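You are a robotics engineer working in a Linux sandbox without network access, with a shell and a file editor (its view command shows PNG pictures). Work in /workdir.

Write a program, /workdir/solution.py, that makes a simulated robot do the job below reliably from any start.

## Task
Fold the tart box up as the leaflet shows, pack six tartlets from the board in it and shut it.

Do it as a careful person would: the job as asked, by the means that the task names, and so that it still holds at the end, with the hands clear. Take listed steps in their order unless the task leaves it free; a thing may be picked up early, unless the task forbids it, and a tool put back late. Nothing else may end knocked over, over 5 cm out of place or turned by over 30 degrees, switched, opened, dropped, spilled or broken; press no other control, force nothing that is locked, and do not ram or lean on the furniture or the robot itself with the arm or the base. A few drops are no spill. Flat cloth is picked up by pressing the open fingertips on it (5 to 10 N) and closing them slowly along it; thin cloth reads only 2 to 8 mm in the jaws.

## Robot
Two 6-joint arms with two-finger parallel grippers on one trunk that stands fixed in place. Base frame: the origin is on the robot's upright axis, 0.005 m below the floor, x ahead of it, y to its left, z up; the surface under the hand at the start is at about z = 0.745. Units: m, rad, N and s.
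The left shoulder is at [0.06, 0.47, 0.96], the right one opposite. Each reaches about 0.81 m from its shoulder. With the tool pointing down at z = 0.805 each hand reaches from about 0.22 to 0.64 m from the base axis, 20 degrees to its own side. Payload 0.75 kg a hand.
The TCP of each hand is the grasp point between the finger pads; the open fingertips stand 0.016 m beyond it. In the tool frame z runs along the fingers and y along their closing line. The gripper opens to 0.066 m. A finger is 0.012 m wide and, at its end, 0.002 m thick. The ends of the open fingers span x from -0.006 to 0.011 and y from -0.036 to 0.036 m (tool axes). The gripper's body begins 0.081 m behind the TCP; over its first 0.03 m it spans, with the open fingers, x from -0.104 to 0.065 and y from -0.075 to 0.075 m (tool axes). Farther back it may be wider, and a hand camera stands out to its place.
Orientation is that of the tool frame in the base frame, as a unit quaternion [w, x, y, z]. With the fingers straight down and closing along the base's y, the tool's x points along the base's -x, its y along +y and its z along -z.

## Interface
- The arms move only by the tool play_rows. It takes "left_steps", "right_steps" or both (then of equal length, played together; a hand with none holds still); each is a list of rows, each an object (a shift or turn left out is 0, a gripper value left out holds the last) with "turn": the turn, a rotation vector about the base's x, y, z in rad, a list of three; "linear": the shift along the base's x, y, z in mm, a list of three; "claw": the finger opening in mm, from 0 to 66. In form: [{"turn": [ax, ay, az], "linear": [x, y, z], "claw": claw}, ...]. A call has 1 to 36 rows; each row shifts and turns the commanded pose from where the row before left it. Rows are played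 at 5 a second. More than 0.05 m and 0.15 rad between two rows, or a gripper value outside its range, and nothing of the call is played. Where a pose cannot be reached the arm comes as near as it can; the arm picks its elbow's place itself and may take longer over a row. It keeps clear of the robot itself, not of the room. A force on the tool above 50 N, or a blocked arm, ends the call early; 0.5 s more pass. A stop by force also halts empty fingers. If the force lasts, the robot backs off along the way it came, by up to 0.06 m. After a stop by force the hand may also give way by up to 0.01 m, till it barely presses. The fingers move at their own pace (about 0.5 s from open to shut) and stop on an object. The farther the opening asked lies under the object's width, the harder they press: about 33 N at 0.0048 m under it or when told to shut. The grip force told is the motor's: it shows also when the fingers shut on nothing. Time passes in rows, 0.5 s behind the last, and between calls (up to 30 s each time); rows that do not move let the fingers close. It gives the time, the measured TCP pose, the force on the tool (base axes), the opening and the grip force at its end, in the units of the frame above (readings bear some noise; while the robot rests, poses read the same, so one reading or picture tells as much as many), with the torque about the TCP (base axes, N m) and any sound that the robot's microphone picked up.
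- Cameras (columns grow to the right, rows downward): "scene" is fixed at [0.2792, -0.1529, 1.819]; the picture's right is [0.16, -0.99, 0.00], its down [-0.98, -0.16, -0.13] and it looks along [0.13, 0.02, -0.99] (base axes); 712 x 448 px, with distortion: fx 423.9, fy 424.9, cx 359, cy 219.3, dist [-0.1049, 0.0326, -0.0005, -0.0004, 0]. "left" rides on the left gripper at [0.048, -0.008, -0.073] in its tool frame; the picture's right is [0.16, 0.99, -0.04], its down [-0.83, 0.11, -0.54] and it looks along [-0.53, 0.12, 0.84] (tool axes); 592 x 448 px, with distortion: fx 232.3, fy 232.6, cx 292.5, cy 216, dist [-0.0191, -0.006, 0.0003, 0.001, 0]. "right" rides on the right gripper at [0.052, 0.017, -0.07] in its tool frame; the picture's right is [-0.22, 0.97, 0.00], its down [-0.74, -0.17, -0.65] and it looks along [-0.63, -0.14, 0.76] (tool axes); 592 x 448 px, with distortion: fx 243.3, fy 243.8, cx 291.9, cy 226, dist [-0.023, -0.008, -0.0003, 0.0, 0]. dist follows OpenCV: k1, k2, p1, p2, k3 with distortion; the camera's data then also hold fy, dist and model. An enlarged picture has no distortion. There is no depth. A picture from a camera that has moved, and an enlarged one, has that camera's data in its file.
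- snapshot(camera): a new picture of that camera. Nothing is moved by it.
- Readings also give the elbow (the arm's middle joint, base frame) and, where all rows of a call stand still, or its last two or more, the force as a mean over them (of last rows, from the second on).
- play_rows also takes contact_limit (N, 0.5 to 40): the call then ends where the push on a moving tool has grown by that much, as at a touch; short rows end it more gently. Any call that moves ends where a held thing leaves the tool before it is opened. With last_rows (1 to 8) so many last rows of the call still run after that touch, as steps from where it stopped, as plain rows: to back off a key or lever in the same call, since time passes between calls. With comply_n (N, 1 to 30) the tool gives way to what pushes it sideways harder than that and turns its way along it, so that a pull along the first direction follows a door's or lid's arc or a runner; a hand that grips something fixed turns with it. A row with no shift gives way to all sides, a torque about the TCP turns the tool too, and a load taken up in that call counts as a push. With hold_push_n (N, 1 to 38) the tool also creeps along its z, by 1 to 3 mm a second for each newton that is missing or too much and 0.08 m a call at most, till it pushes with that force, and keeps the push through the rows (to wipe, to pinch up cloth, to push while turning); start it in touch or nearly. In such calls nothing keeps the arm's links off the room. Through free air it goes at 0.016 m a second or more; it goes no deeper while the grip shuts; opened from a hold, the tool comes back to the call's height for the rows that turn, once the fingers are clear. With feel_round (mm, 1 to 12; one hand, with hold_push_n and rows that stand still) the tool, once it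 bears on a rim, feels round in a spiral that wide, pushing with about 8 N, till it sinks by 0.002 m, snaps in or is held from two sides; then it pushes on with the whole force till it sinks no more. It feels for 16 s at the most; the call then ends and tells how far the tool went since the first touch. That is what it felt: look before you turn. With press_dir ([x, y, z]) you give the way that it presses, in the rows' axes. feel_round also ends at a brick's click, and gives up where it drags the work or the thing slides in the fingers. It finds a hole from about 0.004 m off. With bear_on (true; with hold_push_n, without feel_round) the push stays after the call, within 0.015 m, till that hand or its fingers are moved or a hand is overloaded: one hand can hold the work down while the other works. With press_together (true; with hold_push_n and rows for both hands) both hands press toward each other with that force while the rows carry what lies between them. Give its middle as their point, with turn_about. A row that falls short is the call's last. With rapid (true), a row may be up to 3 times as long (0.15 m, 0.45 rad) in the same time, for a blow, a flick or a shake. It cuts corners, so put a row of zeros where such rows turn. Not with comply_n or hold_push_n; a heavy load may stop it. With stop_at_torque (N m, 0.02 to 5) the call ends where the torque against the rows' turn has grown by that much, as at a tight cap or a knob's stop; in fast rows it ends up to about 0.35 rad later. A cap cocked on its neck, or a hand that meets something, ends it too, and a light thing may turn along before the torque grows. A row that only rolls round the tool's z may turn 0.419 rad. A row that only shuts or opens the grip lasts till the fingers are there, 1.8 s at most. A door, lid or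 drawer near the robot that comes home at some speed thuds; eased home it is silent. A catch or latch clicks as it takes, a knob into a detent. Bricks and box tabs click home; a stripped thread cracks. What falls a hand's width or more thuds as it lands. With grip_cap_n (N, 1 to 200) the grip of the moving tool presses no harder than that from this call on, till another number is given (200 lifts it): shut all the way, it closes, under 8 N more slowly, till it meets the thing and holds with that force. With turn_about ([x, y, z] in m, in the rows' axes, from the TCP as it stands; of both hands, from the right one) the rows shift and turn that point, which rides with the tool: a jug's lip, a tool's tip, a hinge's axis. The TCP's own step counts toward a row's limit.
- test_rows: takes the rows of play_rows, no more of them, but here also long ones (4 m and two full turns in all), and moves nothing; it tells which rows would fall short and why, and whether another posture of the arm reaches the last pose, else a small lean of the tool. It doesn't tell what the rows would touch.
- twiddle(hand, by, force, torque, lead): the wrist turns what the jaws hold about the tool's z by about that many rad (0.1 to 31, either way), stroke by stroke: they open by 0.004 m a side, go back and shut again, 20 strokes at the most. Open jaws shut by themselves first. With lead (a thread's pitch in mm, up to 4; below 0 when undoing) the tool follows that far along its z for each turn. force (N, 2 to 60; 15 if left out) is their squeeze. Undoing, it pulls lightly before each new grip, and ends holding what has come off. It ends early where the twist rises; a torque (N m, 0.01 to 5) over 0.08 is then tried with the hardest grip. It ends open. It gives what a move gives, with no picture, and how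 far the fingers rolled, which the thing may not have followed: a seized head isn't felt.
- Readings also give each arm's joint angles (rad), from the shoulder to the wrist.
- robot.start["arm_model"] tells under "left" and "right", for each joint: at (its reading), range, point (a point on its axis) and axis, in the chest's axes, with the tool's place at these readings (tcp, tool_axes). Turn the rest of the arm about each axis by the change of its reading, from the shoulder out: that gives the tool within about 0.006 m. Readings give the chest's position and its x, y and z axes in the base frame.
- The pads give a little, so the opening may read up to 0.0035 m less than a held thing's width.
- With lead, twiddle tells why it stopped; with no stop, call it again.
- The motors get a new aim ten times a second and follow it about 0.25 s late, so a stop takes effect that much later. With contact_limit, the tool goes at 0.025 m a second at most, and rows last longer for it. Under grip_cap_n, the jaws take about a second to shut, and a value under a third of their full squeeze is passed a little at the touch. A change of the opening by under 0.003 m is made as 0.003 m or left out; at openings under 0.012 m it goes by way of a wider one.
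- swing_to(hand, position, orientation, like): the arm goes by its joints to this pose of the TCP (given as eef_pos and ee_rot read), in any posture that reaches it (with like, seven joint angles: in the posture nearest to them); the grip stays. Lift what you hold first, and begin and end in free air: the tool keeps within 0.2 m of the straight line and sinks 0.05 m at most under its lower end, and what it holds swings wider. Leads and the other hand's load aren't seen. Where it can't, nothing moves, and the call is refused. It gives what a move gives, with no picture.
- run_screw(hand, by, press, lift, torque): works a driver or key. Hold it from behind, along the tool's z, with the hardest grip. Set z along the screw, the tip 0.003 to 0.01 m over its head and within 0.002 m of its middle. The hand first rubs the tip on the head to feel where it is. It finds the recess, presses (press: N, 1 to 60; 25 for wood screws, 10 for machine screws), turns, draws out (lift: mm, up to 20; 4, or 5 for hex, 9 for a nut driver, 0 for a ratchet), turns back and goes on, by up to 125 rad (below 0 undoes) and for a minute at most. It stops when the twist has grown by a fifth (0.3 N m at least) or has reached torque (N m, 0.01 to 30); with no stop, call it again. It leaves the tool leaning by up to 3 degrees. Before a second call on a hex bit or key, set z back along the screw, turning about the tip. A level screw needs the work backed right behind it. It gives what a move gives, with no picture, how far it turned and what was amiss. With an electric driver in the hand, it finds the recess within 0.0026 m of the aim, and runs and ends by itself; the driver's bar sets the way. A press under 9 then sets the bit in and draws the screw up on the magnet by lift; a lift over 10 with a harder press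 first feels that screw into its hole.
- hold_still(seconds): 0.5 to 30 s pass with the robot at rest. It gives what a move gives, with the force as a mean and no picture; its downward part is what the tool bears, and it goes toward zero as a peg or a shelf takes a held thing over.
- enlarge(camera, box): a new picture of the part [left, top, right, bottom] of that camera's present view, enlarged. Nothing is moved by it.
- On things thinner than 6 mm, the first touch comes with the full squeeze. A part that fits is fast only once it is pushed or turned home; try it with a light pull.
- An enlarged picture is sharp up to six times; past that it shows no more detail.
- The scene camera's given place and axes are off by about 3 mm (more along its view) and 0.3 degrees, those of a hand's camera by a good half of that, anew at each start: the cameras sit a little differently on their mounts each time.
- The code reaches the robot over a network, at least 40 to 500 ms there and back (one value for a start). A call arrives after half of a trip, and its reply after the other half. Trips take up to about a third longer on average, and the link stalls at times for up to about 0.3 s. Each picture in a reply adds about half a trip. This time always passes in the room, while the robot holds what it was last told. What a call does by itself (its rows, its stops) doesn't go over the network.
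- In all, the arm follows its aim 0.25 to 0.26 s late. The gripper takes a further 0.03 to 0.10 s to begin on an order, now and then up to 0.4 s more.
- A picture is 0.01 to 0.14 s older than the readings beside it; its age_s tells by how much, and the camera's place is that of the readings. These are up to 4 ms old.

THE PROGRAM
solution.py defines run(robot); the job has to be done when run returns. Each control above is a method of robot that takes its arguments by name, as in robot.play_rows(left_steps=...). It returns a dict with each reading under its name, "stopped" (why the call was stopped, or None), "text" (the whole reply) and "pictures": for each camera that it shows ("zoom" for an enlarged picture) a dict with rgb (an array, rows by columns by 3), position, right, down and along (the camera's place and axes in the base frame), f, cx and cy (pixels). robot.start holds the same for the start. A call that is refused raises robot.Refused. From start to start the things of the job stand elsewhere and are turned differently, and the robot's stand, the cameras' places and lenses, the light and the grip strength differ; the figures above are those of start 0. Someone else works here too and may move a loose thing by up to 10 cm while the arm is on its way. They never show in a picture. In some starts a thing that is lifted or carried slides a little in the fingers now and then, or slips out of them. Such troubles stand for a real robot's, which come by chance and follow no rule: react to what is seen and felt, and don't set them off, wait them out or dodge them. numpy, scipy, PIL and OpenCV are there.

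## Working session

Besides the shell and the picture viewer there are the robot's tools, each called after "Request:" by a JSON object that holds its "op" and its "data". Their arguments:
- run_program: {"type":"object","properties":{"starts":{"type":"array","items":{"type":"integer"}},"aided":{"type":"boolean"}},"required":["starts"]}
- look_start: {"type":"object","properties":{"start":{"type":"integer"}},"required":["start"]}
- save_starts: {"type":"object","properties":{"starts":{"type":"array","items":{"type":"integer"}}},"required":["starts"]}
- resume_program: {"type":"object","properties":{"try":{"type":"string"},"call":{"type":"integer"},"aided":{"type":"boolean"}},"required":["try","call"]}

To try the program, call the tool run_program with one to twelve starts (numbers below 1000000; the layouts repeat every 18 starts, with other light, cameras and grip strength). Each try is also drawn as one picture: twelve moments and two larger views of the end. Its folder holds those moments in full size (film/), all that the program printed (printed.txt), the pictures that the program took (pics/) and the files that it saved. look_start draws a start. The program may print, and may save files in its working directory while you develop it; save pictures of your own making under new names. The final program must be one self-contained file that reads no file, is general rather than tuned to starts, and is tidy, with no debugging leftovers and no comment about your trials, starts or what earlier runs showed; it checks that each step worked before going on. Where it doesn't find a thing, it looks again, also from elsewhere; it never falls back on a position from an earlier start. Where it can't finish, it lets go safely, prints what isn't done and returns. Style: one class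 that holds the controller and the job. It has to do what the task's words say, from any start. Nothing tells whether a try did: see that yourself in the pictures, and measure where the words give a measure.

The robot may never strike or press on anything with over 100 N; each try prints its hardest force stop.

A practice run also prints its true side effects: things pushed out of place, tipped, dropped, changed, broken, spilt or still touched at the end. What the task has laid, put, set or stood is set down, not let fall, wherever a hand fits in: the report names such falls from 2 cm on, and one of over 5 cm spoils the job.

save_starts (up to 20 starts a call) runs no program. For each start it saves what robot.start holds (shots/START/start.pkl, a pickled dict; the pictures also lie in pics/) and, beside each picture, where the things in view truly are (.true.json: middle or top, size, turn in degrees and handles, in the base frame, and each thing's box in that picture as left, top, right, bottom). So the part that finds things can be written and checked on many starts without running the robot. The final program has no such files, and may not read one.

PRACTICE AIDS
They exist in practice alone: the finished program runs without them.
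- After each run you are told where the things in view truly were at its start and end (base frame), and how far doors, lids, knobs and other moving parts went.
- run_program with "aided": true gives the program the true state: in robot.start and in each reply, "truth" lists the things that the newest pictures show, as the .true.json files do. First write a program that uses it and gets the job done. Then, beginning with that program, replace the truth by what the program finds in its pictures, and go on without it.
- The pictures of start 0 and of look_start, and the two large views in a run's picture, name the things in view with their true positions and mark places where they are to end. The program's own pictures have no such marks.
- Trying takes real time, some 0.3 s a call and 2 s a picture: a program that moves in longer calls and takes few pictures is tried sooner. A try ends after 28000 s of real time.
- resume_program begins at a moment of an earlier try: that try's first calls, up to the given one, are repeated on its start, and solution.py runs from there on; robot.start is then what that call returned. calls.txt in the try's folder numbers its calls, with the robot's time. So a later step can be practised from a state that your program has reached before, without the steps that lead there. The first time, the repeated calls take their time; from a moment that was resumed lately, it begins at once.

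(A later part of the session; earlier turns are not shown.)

```bash
cd /workdir && cat src/e_plan.py src/f_flap.py src/k_run.py
```

```text
    # ---- Where on the table the box is worked on

    def map_table(self, picture):
        """Note the table's top, the board, and what else stands about."""
        def cleaned(mask):
            mask = cv2.morphologyEx(mask.astype(np.uint8), cv2.MORPH_OPEN, np.ones((3, 3)))
            return cv2.morphologyEx(mask, cv2.MORPH_CLOSE, np.ones((9, 9)))

        def filled(cells):
            return cv2.fillConvexPoly(np.zeros(GRID.shape[:2], np.uint8), cv2.convexHull(np.round(cells).astype(np.int32)), 1)

        def largest(mask):
            outlines = cv2.findContours(cleaned(mask), cv2.RETR_EXTERNAL, cv2.CHAIN_APPROX_SIMPLE)[0]
            if not outlines:
                raise Trouble("the table or the board is not to be seen")
            return filled(max(outlines, key=cv2.contourArea))

        view, (table, white) = self.top_view(picture), self.table_and_card(picture)
        own = filled((np.r_[self.box_outline(), self.shadow(self.box_outline())][:, :2] - GRID[0, 0])[:, ::-1] / CELL)
        self.support = largest(table | own)
        self.board = largest(np.where(own, self.board, self.support & (view[..., 0] > 1.35 * view[..., 2] + 5) & ~table & ~white))
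        tall = cleaned(white & self.support & (1 - cv2.dilate(own | self.board, np.ones((5, 5)))))
        self.heights = np.minimum(tall * 6 + 1.9 * depth_in(tall), 270) + self.board * BOARD

    def room(self, places):
        """How far some places are from the things on the table."""
        return on_grid(depth_in(self.heights == 0) - depth_in(self.heights > 0), places)

    def clearance(self, boxes):
        """How far the box, as it is now, would be from other things at each of these places."""
        outline = place_points(panel_frames(self.angles), RIM_PANEL, RIM_POINT)[:, :2].astype(np.float32)
        corners = cv2.convexHull(outline)[:, 0]
        points = [a + (b - a) * part for a, b in zip(corners, np.roll(corners, 1, 0)) for part in np.arange(0, 1, 25 / np.linalg.norm(b - a))]
        points += [(0, y) for y in range(-80, 260, 40)]
        return np.min([self.room(on_boxes(boxes, *point)) for point in points], 0)

    def work_place(self, step, *later):
        """The best place for the box for a step of the job, and if may be for later ones; where it lies, if that will do."""
        boxes = np.stack(np.meshgrid(np.arange(300, 460, 4), np.arange(-60, 400, 4), np.arange(-20, 21, 2.5)), -1).reshape(-1, 3)
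        boxes = np.r_[[self.box], boxes]

        def beyond(hand, reach, x, y):
            return np.linalg.norm(on_boxes(boxes, x, y) - SHOULDER[hand][:2] - self.errors[hand][6:8], axis=1) - reach

        def too_near(x, *ys):
            return 2 * (PLINTH_EDGE + self.errors["left"][6] + 25 - np.max([on_boxes(boxes, x, y)[:, 0] for y in ys], 0))

        def too_low(x, y, height):
            return (on_grid(self.heights, on_boxes(boxes, x, y)) - height) / 2

        def off_table(x, y):
            return 50 - 50 * on_grid(self.support, on_boxes(boxes, x, y))

        shortfalls = {
            "left side": [too_near(-189, -45, 45), beyond("left", 550, 100, 0)],
            "right side": [too_near(-125, 0), beyond("left", 550, 110, 0), too_low(185, 0, 90)],
            "left front ear": [too_near(-184, -126), beyond("left", 560, -60, -126), 0.5 * beyond("right", 690, 50, -170)],
            "right front ear": [beyond("left", 552, 100, -126), 5 * beyond("left", 565, 100, -126), too_low(195, -100, 90)],
            "front": [too_near(-170, 45), 12 - self.room(on_boxes(boxes, -68, -215)), 0.5 * beyond("right", 700, -68, -66),
                      2 * beyond("right", 745, -68, -66), beyond("left", 560, 96, 0), too_low(170, 0, 100)],
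            "back": [too_near(-184, 121), 0.5 * beyond("right", 670, -96, -46), beyond("left", 550, 100, 0), too_low(192, 100, 105)],
            "right lid wing": [too_near(-90, 290), beyond("left", 530, 130, 230)],
            "left lid wing": [too_near(-174, 205, 250), beyond("left", 530, 130, 230), off_table(-85, 260)],
            "packing": [too_near(-172, -110), too_near(-90, 336), 0.1 * beyond("right", 570, 56, 32), beyond("left", 560, -96, 45), beyond("left", 620, 0, -16)],
        }
        general = [2 * (16 - self.clearance(boxes)), off_table(-85, -80), off_table(-85, 80)]
        cost = (np.maximum(shortfalls[step] + general, 0) ** 2).sum(0) + 0.3 * (boxes[:, 2] ** 2 + np.linalg.norm(boxes - self.box, axis=1))
        if cost[0] < cost.min() + 100:
            return self.box
        cost += sum(0.1 * (np.maximum(shortfalls[name], 0) ** 2).sum(0) for name in later) + 1000 * (cost > cost.min() + 50)
        return boxes[cost.argmin()]

    def slide_way(self, goal):
        """The places through which the box gets to the goal with the most room to spare."""
        count = int(max(np.linalg.norm((goal - self.box)[:2]) / 12, abs(goal - self.box)[2] / 2.5)) + 2
        bows = [vec(x, y, 0) for x in range(-60, 61, 20) for y in range(-60, 61, 20)]
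        ways = np.linspace(self.box, goal, count) + np.array([np.outer(sin(np.linspace(0, 180, count)), bow) for bow in bows])
        squeeze = np.maximum(20 - self.clearance(ways.reshape(-1, 3)), 0).reshape(len(bows), -1)
        return ways[((squeeze ** 2).mean(1) + 0.3 * np.linalg.norm(bows, axis=1)).argmin()]

    # ---- Folding a flap with one hand: one finger holds the card down inside the crease, the other works the flap

    def rolled(self, flap, roll):
        """The way the fingers point and close when the hand is rolled over a crease."""
        out = flap["out"]
        along = (out * sin(roll) - Z * cos(roll)) * cos(flap["skew"]) + np.cross(out, Z) * sin(flap["skew"])
        return along, flap["sense"] * (out * cos(roll) + Z * sin(roll))

    def straddle(self, flap, inside, height, roll, gap, claw=None, press=0.0, pull=0.0, **more):
        """The holding fingertip `inside` the crease, with the hand rolled so that the other finger rises."""
        return self.at(flap["crease"] - flap["out"] * inside + Z * height, *self.rolled(flap, roll), gap if claw is None else claw,
                       finger=-flap["sense"], gap=gap, push=-press * Z - pull * flap["out"], **more)

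    def flaps(self, name):
        """The places along a flap's crease, and the turns of the hand, at which it can be worked."""
        _, out, crease, corners = PANELS[name]
        corners, lengthwise = np.c_[corners, np.zeros(len(corners))], abs(np.cross(out, Z))
        edge = corners[corners @ out > (corners @ out).max() - 1] @ lengthwise
        return [dict(name=name, out=out, length=(corners @ out).max() - crease, sense=sense, skew=skew, aside=abs(aside),
                     crease=out * crease + lengthwise * (edge.mean() + aside * np.ptp(edge)))
                for aside in (0, 0.27, -0.27) for sense in (1, -1) for skew in (0, 12, -12, 24, -24)]

    def flap(self, name):
        """The handiest way for the left hand to straddle a flap's crease."""
        def effort(flap):
            way = [self.straddle(flap, 63.5 - flap["length"] + roll / 4, CARD, roll, 66 - roll, press=30, pull=4) for roll in range(0, 43, 7)]
            return min(self.effort("left", way), self.effort("left", way[:-1]) + 100) + 30 * flap["aside"]

        return min((dict(flap, effort=effort(flap)) for flap in self.flaps(name)), key=lambda flap: flap["effort"])

    def hold_down(self, flap, inside, roll, press):
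        self.approach("left", [self.straddle(flap, inside, height, roll, 66) for height in (75, 10)])
        self.move([self.straddle(flap, inside, CARD, roll, 66, press=press * k / 3, pull=k, speed=5) for k in range(4)])
        self.errors["left"][8] -= 0.6 * np.clip(self.tip_height("left", -flap["sense"]) - CARD, -4, 4)

    def easing(self, flap, inside, roll, press):
        """The way to let a flap spring back slowly."""
        return [self.straddle(flap, inside, CARD, roll, gap, press=press) for gap in np.r_[np.arange(self.gap("left") + 4, 64, 6), 66]]

    def lift_off(self, flap, inside, roll):
        self.move([self.straddle(flap, inside, CARD, roll, 66, press=12), self.straddle(flap, inside, 8, roll, 66),
                   self.straddle(flap, inside, 12, 0, 66), self.straddle(flap, min(inside, 25), 60, 0, 66)])

    def pry(self, flap, enough, squeeze=17, pull=7, dip=2.3, press=30):
        """Pinch the flap's edge and roll the hand, so that friction lifts it; then again, with a deeper hold each time."""
        length, name = flap["length"], flap["name"]
        inside = 63.5 - length * cos(self.angles[name]) - 2 * sin(self.angles[name])

        def roll_and_gap(angle, depth):
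            edge = vec(inside + length * cos(angle), length * sin(angle) - 2.7)
            gap = np.sqrt(max(edge @ edge - depth ** 2, 1))
            return bearing(edge) - bearing((gap, depth)), gap - 1

        self.hold_down(flap, inside, -dip, press)
        for _ in range(4):
            depth = max(length * sin(self.angles[name]) - 0.7, 0)
            steps = [(*roll_and_gap(angle, depth), angle) for angle in np.arange(self.angles[name], 115, 4)]
            gap = steps[0][1]
            self.move([self.straddle(flap, inside, CARD, -dip, gap, gap - 12, press, pull - 1)] * 6, grip_cap_n=squeeze if depth < 6 else 12)
            steps = [(roll, gap, angle) for roll, gap, angle in steps[1:]
                     if roll < 33 + min(depth, 8) and (roll < 15 or self.can_reach("left", self.straddle(flap, inside, CARD, roll, gap), 0.02))]
            self.move([self.straddle(flap, inside, CARD, roll, gap, max(gap - 12, 0), press + 4, pull + 1) for roll, gap, _ in steps])
            roll, gap, angle = steps[-1]
            held = self.reading["left_grip_force"] > 4
            self.move(self.easing(flap, inside, roll, press) + [self.straddle(flap, inside, CARD, 0, 66, press=press)] * held)
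            if not held:
                break
            self.angles[name], roll = rest_angle(angle - 4), 0
            if self.angles[name] > enough + 3:
                break
        self.lift_off(flap, inside, roll)

    def bend(self, flap, end, press=28):
        """Close the fingers on a flap that is off the table, roll the hand on over it, and let it come back slowly."""
        length, angle = flap["length"], self.angles[flap["name"]]
        inside = min(60 - length * cos(angle), 45)
        end = end if inside > length + 3 else min(end, 140)     # or the flap's edge would meet the holding finger
        steps = [(0, 66, angle)]
        for a in np.arange(angle, end, 0.5):
            face = np.linspace(0, length, 100)[:, None] * vec(cos(a), sin(a)) + vec(inside + 1.6 * sin(a), -2 - 1.6 * cos(a))
            if a < 138:
                roll = np.clip((a - 65) * 0.75, 0, 42)
                touched = np.argmax(face @ vec(cos(roll), sin(roll)) * (face @ vec(-sin(roll), cos(roll)) >= 0))
            else:
                roll = bearing(face[touched])
            gap = min(face[touched] @ vec(cos(roll), sin(roll)) - 1, steps[-1][1])
            if steps[-1][1] - gap >= 3 or abs(roll - steps[-1][0]) > 4 or a >= end - 0.5:
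                steps.append((roll, gap, a))
        steps = [step for step in steps if not step[0] or self.can_reach("left", self.straddle(flap, inside, CARD, *step[:2]), 0.02)]
        end = steps[-1][2]
        self.hold_down(flap, inside, 0, press)
        self.move([self.straddle(flap, inside, CARD, roll, gap, None, press, np.interp(a, (30, 120, 150), (2, 5, 0))) for roll, gap, a in steps],
                  grip_cap_n=200)
        rest = self.angles[flap["name"]] = rest_angle(end)
        back = [step for step in steps[::-1] if step[2] > rest - 15]
        self.move([self.straddle(flap, inside, CARD, roll, gap, None, press) for roll, gap, _ in back])
        self.move(self.easing(flap, inside, back[-1][0], press))
        self.lift_off(flap, inside, back[-1][0])

    def on_wall(self, flap, angle, up, box=None, **more):
        """The fingertips shut on a standing flap, `up` from its crease."""
        out, roll = flap["out"], np.clip(angle - 90, 0, 50)
        return self.at(flap["crease"] + Z * CARD / 2 + (out * cos(angle) + Z * sin(angle)) * up, *self.rolled(flap, roll), 0, box, **more)

    def crease(self, name, end=152, press=24):
        """Take a standing side by its top and press it over."""
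        angle, rest = self.angles[name], rest_angle(end - 16)
        angles = np.r_[np.arange(angle, end, 5), end, np.arange(end, rest, -4)]
        self.follow("left", self.best_ways(left=[
            pinching([self.on_wall(flap, a, 35, push=-Z * np.interp(a, (85, 100, 145), (0, 5, press))) for a in angles], 44)
            for flap in self.flaps(name) if not flap["aside"]]))
        self.angles[name] = rest

    def carry(self, *steps):
        """Slide the box by one of its sides to where the next steps are best done."""
        def sliding(flap):
            angle = self.angles[flap["name"]]
            return pinching([self.on_wall(flap, a, 26, box) for a, box in ((angle, self.box), *((90, box) for box in boxes), (angle, goal))], 48)

        handles = [name for name in SIDE_WALLS if self.angles[name] > 40]
        for _ in range(2):
            goal = self.work_place(*steps)
            if goal is self.box or not handles:
                return
            print("goal", steps[0], goal, self.clearance(goal[None]))  # DEV
            boxes = self.slide_way(goal)
            self.follow("left", self.best_ways(left=[sliding(flap) for name in handles for flap in self.flaps(name)]))
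            self.box = goal
            self.park("left")
            self.look()

    def raise_flap(self, name, enough):
        for _ in range(5):
            flap = self.flap(name)
            below = self.straddle(flap, 16, 0, 0, 66)
            self.hover("left", below["tcp"], [below["axes"][:, 1]], 150)
            self.angles[name] = self.edge_angle(self.look({name: 15}, ["left"])[1], name, 0.013)
            if self.angles[name] > enough:
                return
            self.pry(flap, enough)
        raise Trouble(f"the {name} won't come up")

    # ---- The job

    def survey(self):
        self.park(*HANDS)
        self.find_blank()
        self.map_table(self.picture("scene"))
        for hand, views in (("left", 8), ("right", 6)):
            self.calibrate(hand, views)
            self.park(hand)
        self.look()
        self.see_tartlets()

    def attempt(self, what, step):
        """Do a step of the job; after a trouble, let go and begin it again."""
        for _ in range(3):
            self.vigour = dict.fromkeys(HANDS, 1.0)
            try:
                step()
                return True
            except (Trouble, self.robot.Refused) as trouble:
                print(f"Trouble {what}: {trouble}")
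                self.let_go()
        return False

    def steps(self):
        return (("finding the box", self.survey), ("folding the sides", self.fold_sides), ("folding the front ears", self.fold_front_ears),
                ("folding the front wall", self.fold_front_wall), ("folding the back and the lid's flaps", self.fold_back),
                ("packing the tartlets", self.pack), ("shutting the lid", self.shut_lid))

    def run(self):
        self.wake(*HANDS)
        steps = self.steps()
        for number, (what, step) in enumerate(steps):
            if not self.attempt(what, step):
                print("Not done:", ", ".join(what for what, _ in steps[number:]))
                return
        print("The box is folded, packed and shut.")
```

```bash
cd /workdir && sed -n 268,380p src/c_ctl.py
```

```text
            for (q_before, claw, _), (q, _, push) in zip(path, path[1:]):
                self.heading[hand] = np.clip(self.heading[hand] + (q - q_before) / 0.002, -1, 1)
                tracks[hand].append((*self.command(hand, q, push), claw))
            last = ways[hand][-1]
            self.wanted[hand], self.push[hand] = (last["tcp"], last["axes"]), last["push"]
        commands = [{hand: track[min(k, len(track) - 1)] for hand, track in tracks.items()} for k in range(max(map(len, tracks.values()), default=0))]
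        stops = 0
        while commands:
            commands, why = self.play(commands, options)
            stops += bool(why)
            # Card that parts from a finger while it is being folded stops a call too; the fold then goes on.
            if why and (carrying or stops > 4 or "left the tool" not in why):
                for hand in ways:
                    self.wanted[hand], self.push[hand] = self.pose(hand), np.zeros(3)
                    self.vigour[hand] *= 0.85 if "force" in why else 1
                raise Trouble(why)
        for hand in ways:
            felt = np.linalg.norm(self.reading[hand + "_contact_force"])
            self.vigour[hand] = max(self.vigour[hand] * min((HARDEST_PUSH - 5) / (felt + 0.1), 1), 0.7)

    def settle(self, hand, way, within=1.5, **options):
        """Move through free air, then nudge the joints that friction has left off their aim."""
        for _ in range(4):
            self.move(**{hand: way}, **options)
            off = self.joints(hand, *self.wanted[hand], -JOINT_GIVE) - self.motors(hand)
            heading, usual = self.heading[hand], np.outer((1, -1), JOINT_STICTION)
            learnt = np.array([heading == 1, heading == -1]) * off * np.where(off * heading > 0, 0.7, 0.4)
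            self.lead[hand] = np.clip(self.lead[hand] + learnt, usual - 0.012, usual + 0.012)
            if np.linalg.norm(self.pose(hand)[0] - self.wanted[hand][0]) < within:
                return
            self.heading[hand], way = np.where(abs(off) > 0.001, np.sign(off), 0), way[-1:]

    def here(self, hand):
        tcp, axes = self.wanted[hand]
        return waypoint(tcp + axes @ vec(3, 0, 16), axes, self.gap(hand) if self.claw[hand] is None else self.claw[hand])

    def aloft(self, hand, point):
        """The waypoint raised clear of the box and the plinth, and drawn towards the shoulder as far as the arm needs it."""
        top = self.table + max(place_points(panel_frames(self.angles), RIM_PANEL, RIM_POINT)[:, 2].max(), 50)
        hull = point["tcp"] + HAND_HULL @ point["axes"].T
        tcp = point["tcp"] + Z * max((np.maximum(top, PLINTH_TOP * (hull[:, 0] < PLINTH_EDGE + 10)) + 35 - hull[:, 2]).max(), 0)
        for back in range(0, 100, 8):
            nearer = tcp + unit((SHOULDER[hand] - tcp + HAND * point["axes"][:, 2]) * (1, 1, 0)) * back
            q = self.joints(hand, nearer, point["axes"])
            if q is not None and q[2] > JOINT_LOW[2] + 0.1:
                return dict(point, tcp=nearer, push=np.zeros(3), speed=0)
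        return dict(point, speed=0)

    def route(self, hand, point):
        """The way to a waypoint over everything that lies on the table."""
        ends = [self.aloft(hand, self.here(hand)), self.aloft(hand, point)]
        first, last = (self.joints(hand, end["tcp"], end["axes"]) for end in ends)
        if first is None or last is None:
            return [ends[1], dict(point, speed=0)]
        middle = np.linspace(first, last, int(abs(last - first).max() / 0.7) + 2)
        # The arm swivels in that half of the way in which it is drawn in.
        middle[:, 0] = np.interp(np.linspace(0, 2, len(middle)) - (last[2] > first[2]), (0, 1), (first[0], last[0]))
        middle = [self.pose(hand, q) for q in middle[1:-1]]
        return [ends[0], *(self.aloft(hand, dict(ends[1], tcp=tcp, axes=axes)) for tcp, axes in middle), ends[1], dict(point, speed=0)]

    def travel(self, hand, point):
        self.move(**{hand: self.route(hand, point) + [point]})

    def approach(self, hand, way, within=2.5):
        """Come to rest at the second waypoint of a way, by way of the first."""
        self.lead[hand] = np.outer((1, -1), JOINT_STICTION)
        self.settle(hand, self.route(hand, way[0]) + [dict(way[1], speed=20)], within, grip_cap_n=200)

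    def follow(self, hand, way, within=2.5):
        self.approach(hand, way, within)
        self.move(**{hand: way[2:]})

    def parking_place(self, hand):
        """Where the arm waits without hiding the work from the scene camera."""
        def out_of_view(point):
            tcp, _, _, pivots = forward(hand, self.joints(hand, point["tcp"], point["axes"]))
            arm, eye = np.r_[np.linspace(pivots[2], pivots[3], 4), np.linspace(pivots[3], tcp, 4)], self.camera(self.overview)[0]
            shadow, nearness = self.shadow(arm)[:, :2], (eye[2] - arm[:, 2]) / (eye[2] - self.table)
            return min((np.maximum(WORK_AREA[0] - shadow, shadow - WORK_AREA[1]).max(1) * nearness).min(), 70)

        swivels = [about(Z, degrees) for degrees in PARKING_SWIVELS[hand]]
        return max((waypoint(SHOULDER[hand] + swivel @ vec(250, 0, 20), swivel @ tool_axes(-Z, Y), 66) for swivel in swivels), key=out_of_view)

    def park(self, *hands):
        self.move(**{hand: self.route(hand, self.parking[hand]) for hand in hands if not self.is_parked(hand)})

    def is_parked(self, hand):
        return np.linalg.norm(self.wanted[hand][0] - self.parking[hand]["tcp"]) < 1

    def hover(self, hand, place, closings, height):
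        """Hold the open hand over a place, for its camera to see it."""
        ahead = unit((place - SHOULDER[hand]) * (1, 1, 0))
        alongs = [ahead * sin(lean) - Z * cos(lean) for lean in range(0, 51, 10)]
        self.travel(hand, min((waypoint(place - along * height, tool_axes(along, closing), 66, speed=0) for along in alongs for closing in closings),
                              key=lambda point: self.effort(hand, [point])))

    def let_go(self):
        """Stop pushing, open each hand, draw it back the way it points, and park it."""
        def staying(hand):
            self.wanted[hand] = self.pose(hand)
            return self.here(hand)

        for hand in HANDS:
            for _ in range(3):
                ways = {other: [staying(other)] for other in HANDS if self.push[other].any()}
                way = [backed(staying(hand), by, min(self.gap(hand) + wider, 66))
                       for by, wider in ((0, 6), (0, 12), (0, 24), (0, 24), (20, 24), (45, 24))]
                ways[hand] = [point for point in way if self.shortfall(hand, point) < BEYOND_REACH]
                try:
                    self.move(**ways)
                    self.park(hand)
                    break
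                except Trouble as trouble:
```

```bash
cd /workdir && cat src/g_front.py src/h_back.py
```

```text
    # ---- The sides and the front

    def fold_side(self, name):
        self.carry(name, *FRONT_STEPS)
        self.raise_flap(name, 44)
        self.carry(name, *FRONT_STEPS)
        self.crease(name)

    def fold_sides(self):
        for name in sorted(SIDE_WALLS, key=lambda name: self.flap(name)["effort"]):
            self.insist(self.fold_side, 70, name)

    def leaning(self, hand, lean, aside=0.0):
        """The way the fingers point, in the box's frame, when a hand leans back towards its shoulder."""
        origin, axes = self.box_frame()
        return unit((origin - SHOULDER[hand]) * (1, 1, 0)) @ axes @ about(Z, -aside) * sin(lean) - Z * cos(lean)

    def ear_ways(self, name, far=158):
        """Ways for the left hand to twist an ear in by its free end. Its side leans out, so that the ear clears the base."""
        wall, out, _, corners = PANELS[name]
        up = PANELS[wall][1]

        def twisting(first, sense):
            angles = np.r_[np.linspace(first, far, 12), far, np.linspace(far, rest_angle(far), 8)]
            way = pinching([self.astride(name, {wall: 82, name: angle}, (up * 127.5 + out * (abs(corners[1][1]) - 17))[:2], -up, sense)
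                            for angle in angles], 40 if first == self.angles[name] else 54)
            # Where the wrist can't turn all the way, the open hand pushes the ear through the first part.
            aside = self.box_frame()[1] @ (up * 0.8 - out * 0.14) * (first - self.angles[name])
            return [shifted(point, aside) for point in way[:2]] + [dict(way[1], speed=8)] + way[2:]

        return [twisting(first, sense) for first in (self.angles[name], max(self.angles[name], 52)) for sense in (1, -1)]

    def fold_front_ear(self, name):
        """The right hand presses the blank down while the left folds the ear."""
        def pressing(x, y, along, sense):
            return [self.at(vec(0, y, height) - PANELS[PANELS[name][0]][1] * x, along, np.cross(along, Z) * sense, 0, push=-Z * press, speed=5)
                    for height, press in ((70, 0), (12, 0), (CARD, 0), (CARD, 5), (CARD, 11))]

        self.see_tartlets()
        self.carry(name, "front")
        way, hold = self.best_ways(left=self.ear_ways(name), right=[
            pressing(x, y, self.leaning("right", lean, aside), sense) for x, y in ((0, -170), (20, -170), (40, -170), (75, -170), (50, -146), (72, -146))
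            for lean in range(28, 53, 4) for aside in (-15, 0, 15) for sense in (1, -1)])
        self.follow("right", hold, within=4)
        self.follow("left", way)
        self.angles[name] = 82
        self.move(right=hold[:0:-1])

    def fold_front_ears(self):
        for side in SIDES.values():
            self.insist(self.fold_front_ear, 74, side + " front ear")

    def over_front_wall(self, steps, sense, lean):
        """One fingertip `inside` the front wall's crease at a height, the other one outside."""
        return [dict(self.at(vec(55, inside - 86.5, height), -Z * cos(lean) + X * sin(lean), Y * sense, claw, finger=sense,
                             gap=max(claw, inside), push=-Z * press, speed=5), hold=(sense, lean)) for inside, height, claw, press in steps]

    def tipped(self, grip, edge, degrees):
        """Where a hand that grips the box must go to tip it over one of its bottom edges."""
        origin, axes = self.box_frame()
        pivot, tilt = origin + axes @ edge, about(axes @ unit(np.cross(Z, edge)), degrees)
        return dict(grip, tcp=pivot + tilt @ (grip["tcp"] - pivot), axes=tilt @ grip["axes"], push=np.zeros(3), speed=5)

    def roll_front_wall(self):
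        """The left hand tips the box; the right gets a finger under the front wall, stands it up and rolls it over.

        Returns the way by which that finger eases off and presses again.
        """
        def sweep(leans, aside):
            steps = [(back - 135, 70, 0, 0), (back - 120, 9, 0, 0), (-88, 11, 0, 0)]
            steps += [(-84 * cos(a), 84 * sin(a), 2 * sin(a), 2 * cos(a)) for a in range(18, 91, 12)]
            steps += [(11, 81, 4, -2), (20, 74, 3, -4), (25, 64, 2, -6), (27, 55, 1, -8), (27, 50, 1, -8)]
            steps += [(24, 62, 0, 0), (28, 68, 0, 0), (23, 68, 0, 0), (27, 60, 2, -4), (29, 50, 3, -7)]
            return [self.at(vec(-68, s - 86.5, z), self.leaning("right", np.interp(s, (-88, 0), leans), aside), Y, 40, finger=-1,
                            push=vec(0, ahead, up), speed=8) for s, z, ahead, up in steps]

        def grip(flap):
            upright = self.on_wall(flap, 89, 28, speed=5)
            tipped = self.tipped(upright, X * 100, 9)
            return taking(self.on_wall(flap, self.angles["left side"], 28), 36) + [upright, tipped, shifted(tipped, self.box_frame()[1] @ Y * back)]

        # Where the finger has no room to come down before the blank, the box draws back for it.
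        back = next((by for by in (0, 16) if all(on_grid(self.heights, on_boxes(self.box[None], x, y + by)) <= top
                                                 for x in (-98, -77, -56) for y, top in ((-215, 0), (-240, BOARD)))), 30)
        later = self.over_front_wall([(37, 50, 54, 0)], -1, -8)
        hold, way = self.best_ways(left=[grip(flap) for flap in self.flaps("left side") if flap["crease"][1] > 20 and not flap["skew"]],
                                   right=[sweep((first, last), aside) for first in (35, 40) for last in (35, 40, 45, 50, 55, 60)
                                          for aside in (-20, -10, 0, 12, 20)], keep_clear=later)
        upright, tipped = hold[-3:-1]
        self.follow("left", hold)
        self.follow("right", way[:3])
        self.move([tipped] + [dict(upright, push=-Z * press) for press in (0, 10, 20)])
        self.move(right=way[3:-5])
        self.move(leaving(upright))
        self.angles.update({"front wall": 90, "wall top": 90, "inner wall": 5, "left side": 90, "right side": 90,
                            "left front ear": 90, "right front ear": 90})
        return way[-5:]

    def seat_far_ear(self, easing):
        """With the far side held upright and the right finger easing off, the far ear slips in under the front wall's top."""
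        way = self.best_ways(left=[taking(self.on_wall(flap, 88, 28), 36) + [self.on_wall(flap, 92, 28, push=-Z * 20)]
                                   for flap in self.flaps("right side")])
        self.follow("left", way)
        self.move(right=easing)
        self.move(leaving(way[-1]))

    def take_over_front_wall(self, easing):
        """The left hand sets a finger on the inner wall, which gives when nothing props it; then the right hand lifts off."""
        take = [(37, 110, 54, 0), (37, 58, 54, 0), (37, 49, 54, 4), (37, 40, 54, 4), (22, 10, 24, 4)]
        for _ in range(6):
            self.seat_far_ear(easing)
            way = self.best_ways(left=[self.over_front_wall(take, sense, lean) for sense in (1, -1) for lean in (-8, 0, 8)])[:-1]
            self.follow("left", way, within=2)
            if self.pose("left")[0][2] < way[-1]["tcp"][2] + 5.5:
                self.move(right=[shifted(easing[-1], Z * 25, push=Z * 2), backed(shifted(easing[-1], Z * 25), 30, 40)])
                return way[0]["hold"]
            self.move(way[1::-1])
        raise Trouble("the inner wall won't turn down")

    def tuck_inner_wall(self, hold):
        """One finger of the left hand backs the front wall while the other turns the inner wall down to its slots."""
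        down = [(36, 34, 48, 4), (34, 28, 40, 3), (30, 25, 32, 2), (26, 23, 27, 2), (23, 18, 23.5, 2), (22, 12, 23.5, 3), (22, 10, 23.5, 4)]
        self.look()
        self.move(self.over_front_wall(down, *hold))
        # The tabs bind on the floor and creep on under a lasting squeeze, the faster the lower it is.
        for squeezes in range(30):
            gap = self.gap("left")
            if gap < 10.5:
                break
            if squeezes % 4 == 1:
                self.move(self.over_front_wall([(gap + 3, height, gap + 9, press) for height, press in ((12, 0), (12, 0), (6, 2), (6, 2), (6, 0))], *hold))
            self.move(self.over_front_wall([(gap - 5, 7 if squeezes else 14, 0, 0)] * 10, *hold))
        self.angles["inner wall"] = 90

    def press_tabs_home(self, hold):
        """While the left hand pinches the two walls together, the right presses on their top till both tabs have clicked."""
        def pressing(lean, aside):
            return [self.at(vec(-68, -74, height), self.leaning("right", lean, aside), Y, 40, finger=-1, speed=5) for height in (80, 62, 50)]

        above, near, top = self.best_ways(right=[pressing(lean, aside) for lean in range(35, 61, 5) for aside in (-20, -10, 0, 12, 20)])
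        down = self.box_frame()[1] @ vec(0, 0.15, -1)
        for _ in range(3):
            self.move(self.over_front_wall([(10, 9, 0, press) for press in (0, 8, 14, 14, 14)], *hold))
            self.settle("right", [dict(above, speed=0), near], 2)
            for press in (8, 16, 24, 32):
                self.move(right=[dict(top, push=down * press * part) for part in (0.5, 1, 1, 1, 1)])
                if self.clicks >= 2:
                    break
            self.move(self.over_front_wall([(10, 13, 0, 0), (11, 13, 12, 0), (14, 13, 18, 0)] + [(22, 13, 36, 0)] * 3, *hold))
            if self.clicks >= 2:
                break
            self.move(right=[top, near])
        self.move(self.over_front_wall([(22, 70, 36, 0)], *hold))
        self.move(right=[top, above])
        self.inspect("front wall")
        if self.clicks < 2:
            raise Trouble("the front wall's tabs won't click home")

    def fold_front_wall(self):
        self.look()
        self.see_tartlets()
        self.carry("front")
        self.clicks = 0
        easing = self.roll_front_wall()
        self.look()
        hold = self.take_over_front_wall(easing)
        self.tuck_inner_wall(hold)
        self.press_tabs_home(hold)

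    # ---- The back and the lid

    def astride(self, name, angles, place, along, sense):
        """The fingertips shut on a panel. The place and the way they point are given as on the flat blank."""
        axes, shift = panel_frames(angles)[name]
        return self.at(axes @ vec(*place, CARD / 2) + shift, axes @ along, axes[:, 2] * sense, 0)

    def hold_box(self):
        """The right hand takes the near side by its front end, with its bulk turned away from the lid."""
        grips = [self.astride("left side", {"left side": 89}, (-130.5, -46), X * cos(lean) + Y * sin(lean), sense)
                 for sense in (1, -1) for lean in (35, 40)]
        way = self.best_ways(right=[taking(grip, 30) + [dict(grip, push=-Z * 12)] for grip in grips if grip["axes"][2, 0] > 0])
        self.follow("right", [dict(way[1], tcp=way[1]["tcp"] + Z * 45)] + way[1:])
        return way[-1]

    def release_box(self, grip):
        away = self.box_frame()[1] @ vec(-3, -16, 22)
        self.move(right=[backed(grip, 0, claw) for claw in (0, 30, 30)] + [dict(backed(grip, 0, 30), tcp=grip["tcp"] + away * k) for k in (1, (4, 4, 1))])

    def fold_back_ears(self, *names):
        """One finger pushes each ear round and squeezes it against its side, which the other finger backs."""
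        def squeezing(sign, sense, lean):
            steps = [(-18, 38, 32), (-18, 38, 32), (8, 36, 18), (22, 27, 16), (30, 12, 16), (33, -5, 16), (31, -18, 14), (25, -27, 10),
                     (17, -32, 6), (11, -34, 4), (7, -35, 3), (7, -35, 3)]
            steps += steps[:3:-1] + [(30, 12, 16)]
            return [self.at(vec(sign * (96.5 - inside), 83.3 + behind, 28 if 0 < k < len(steps) - 1 else 75), Y * -sin(lean) - Z * cos(lean),
                            X * sense, inside + outside - 2, finger=-sign * sense, speed=9) for k, (inside, behind, outside) in enumerate(steps)]

        grip = self.hold_box()
        self.look()
        for name in names:
            sign = PANELS[PANELS[name][0]][1][0]
            self.follow("left", self.best_ways(left=[squeezing(sign, sense, lean) for sense in (1, -1) for lean in (0, 12)]))
            self.angles[name] = 90
        self.release_box(grip)

    def fold_lid_wing(self, name):
        self.carry(name)
        self.raise_flap(name, 28)
        self.bend(self.flap(name), 174)

    def fold_lid_flap(self, name):
        self.raise_flap(name, 28)
        self.bend(self.flap(name), 113)

    def raise_back_wall(self, name):
        """The right hand tips the box; the left gets a finger under the lid and swings it up, which creases the back wall."""
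        def sweep(sense, lean, aside):
            steps = [(262, 80), (246, 10), (196, 12)] + [(194 * cos(a), 194 * sin(a)) for a in (*range(12, 93, 10), 96, *range(90, 29, -10))]
            return [self.at(vec(0, 86.5 + s, z), about(Z, aside) @ vec(0, -sin(lean), -cos(lean)), Y * sense, 64, finger=sense, speed=12)
                    for s, z in steps + [(205, 70), (245, 90)]]

        self.carry("back")
        grip = self.hold_box()
        self.look()
        way = self.best_ways(left=[sweep(sense, lean, aside) for sense in (1, -1) for lean in (40, 45) for aside in (0, 15, 30)])
        self.move(right=[self.tipped(grip, -Y * 88, 5)])
        self.follow("left", way[:3])
        self.move(right=[backed(grip, 0, 0), grip])
        self.move(way[3:])
        self.angles[name] = 28
        self.release_box(grip)

    def fold_back(self):
        self.carry("back")
        self.insist(self.fold_back_ears, 86, "left back ear", "right back ear")
        self.mark("be")  # DEV
        for side in ("right", "left"):
            self.insist(self.fold_lid_wing, 88, side + " lid wing")
        self.insist(self.fold_lid_flap, 45, "lid flap")
        self.mark("flat")  # DEV
        self.insist(self.raise_back_wall, 15, "back wall")
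```

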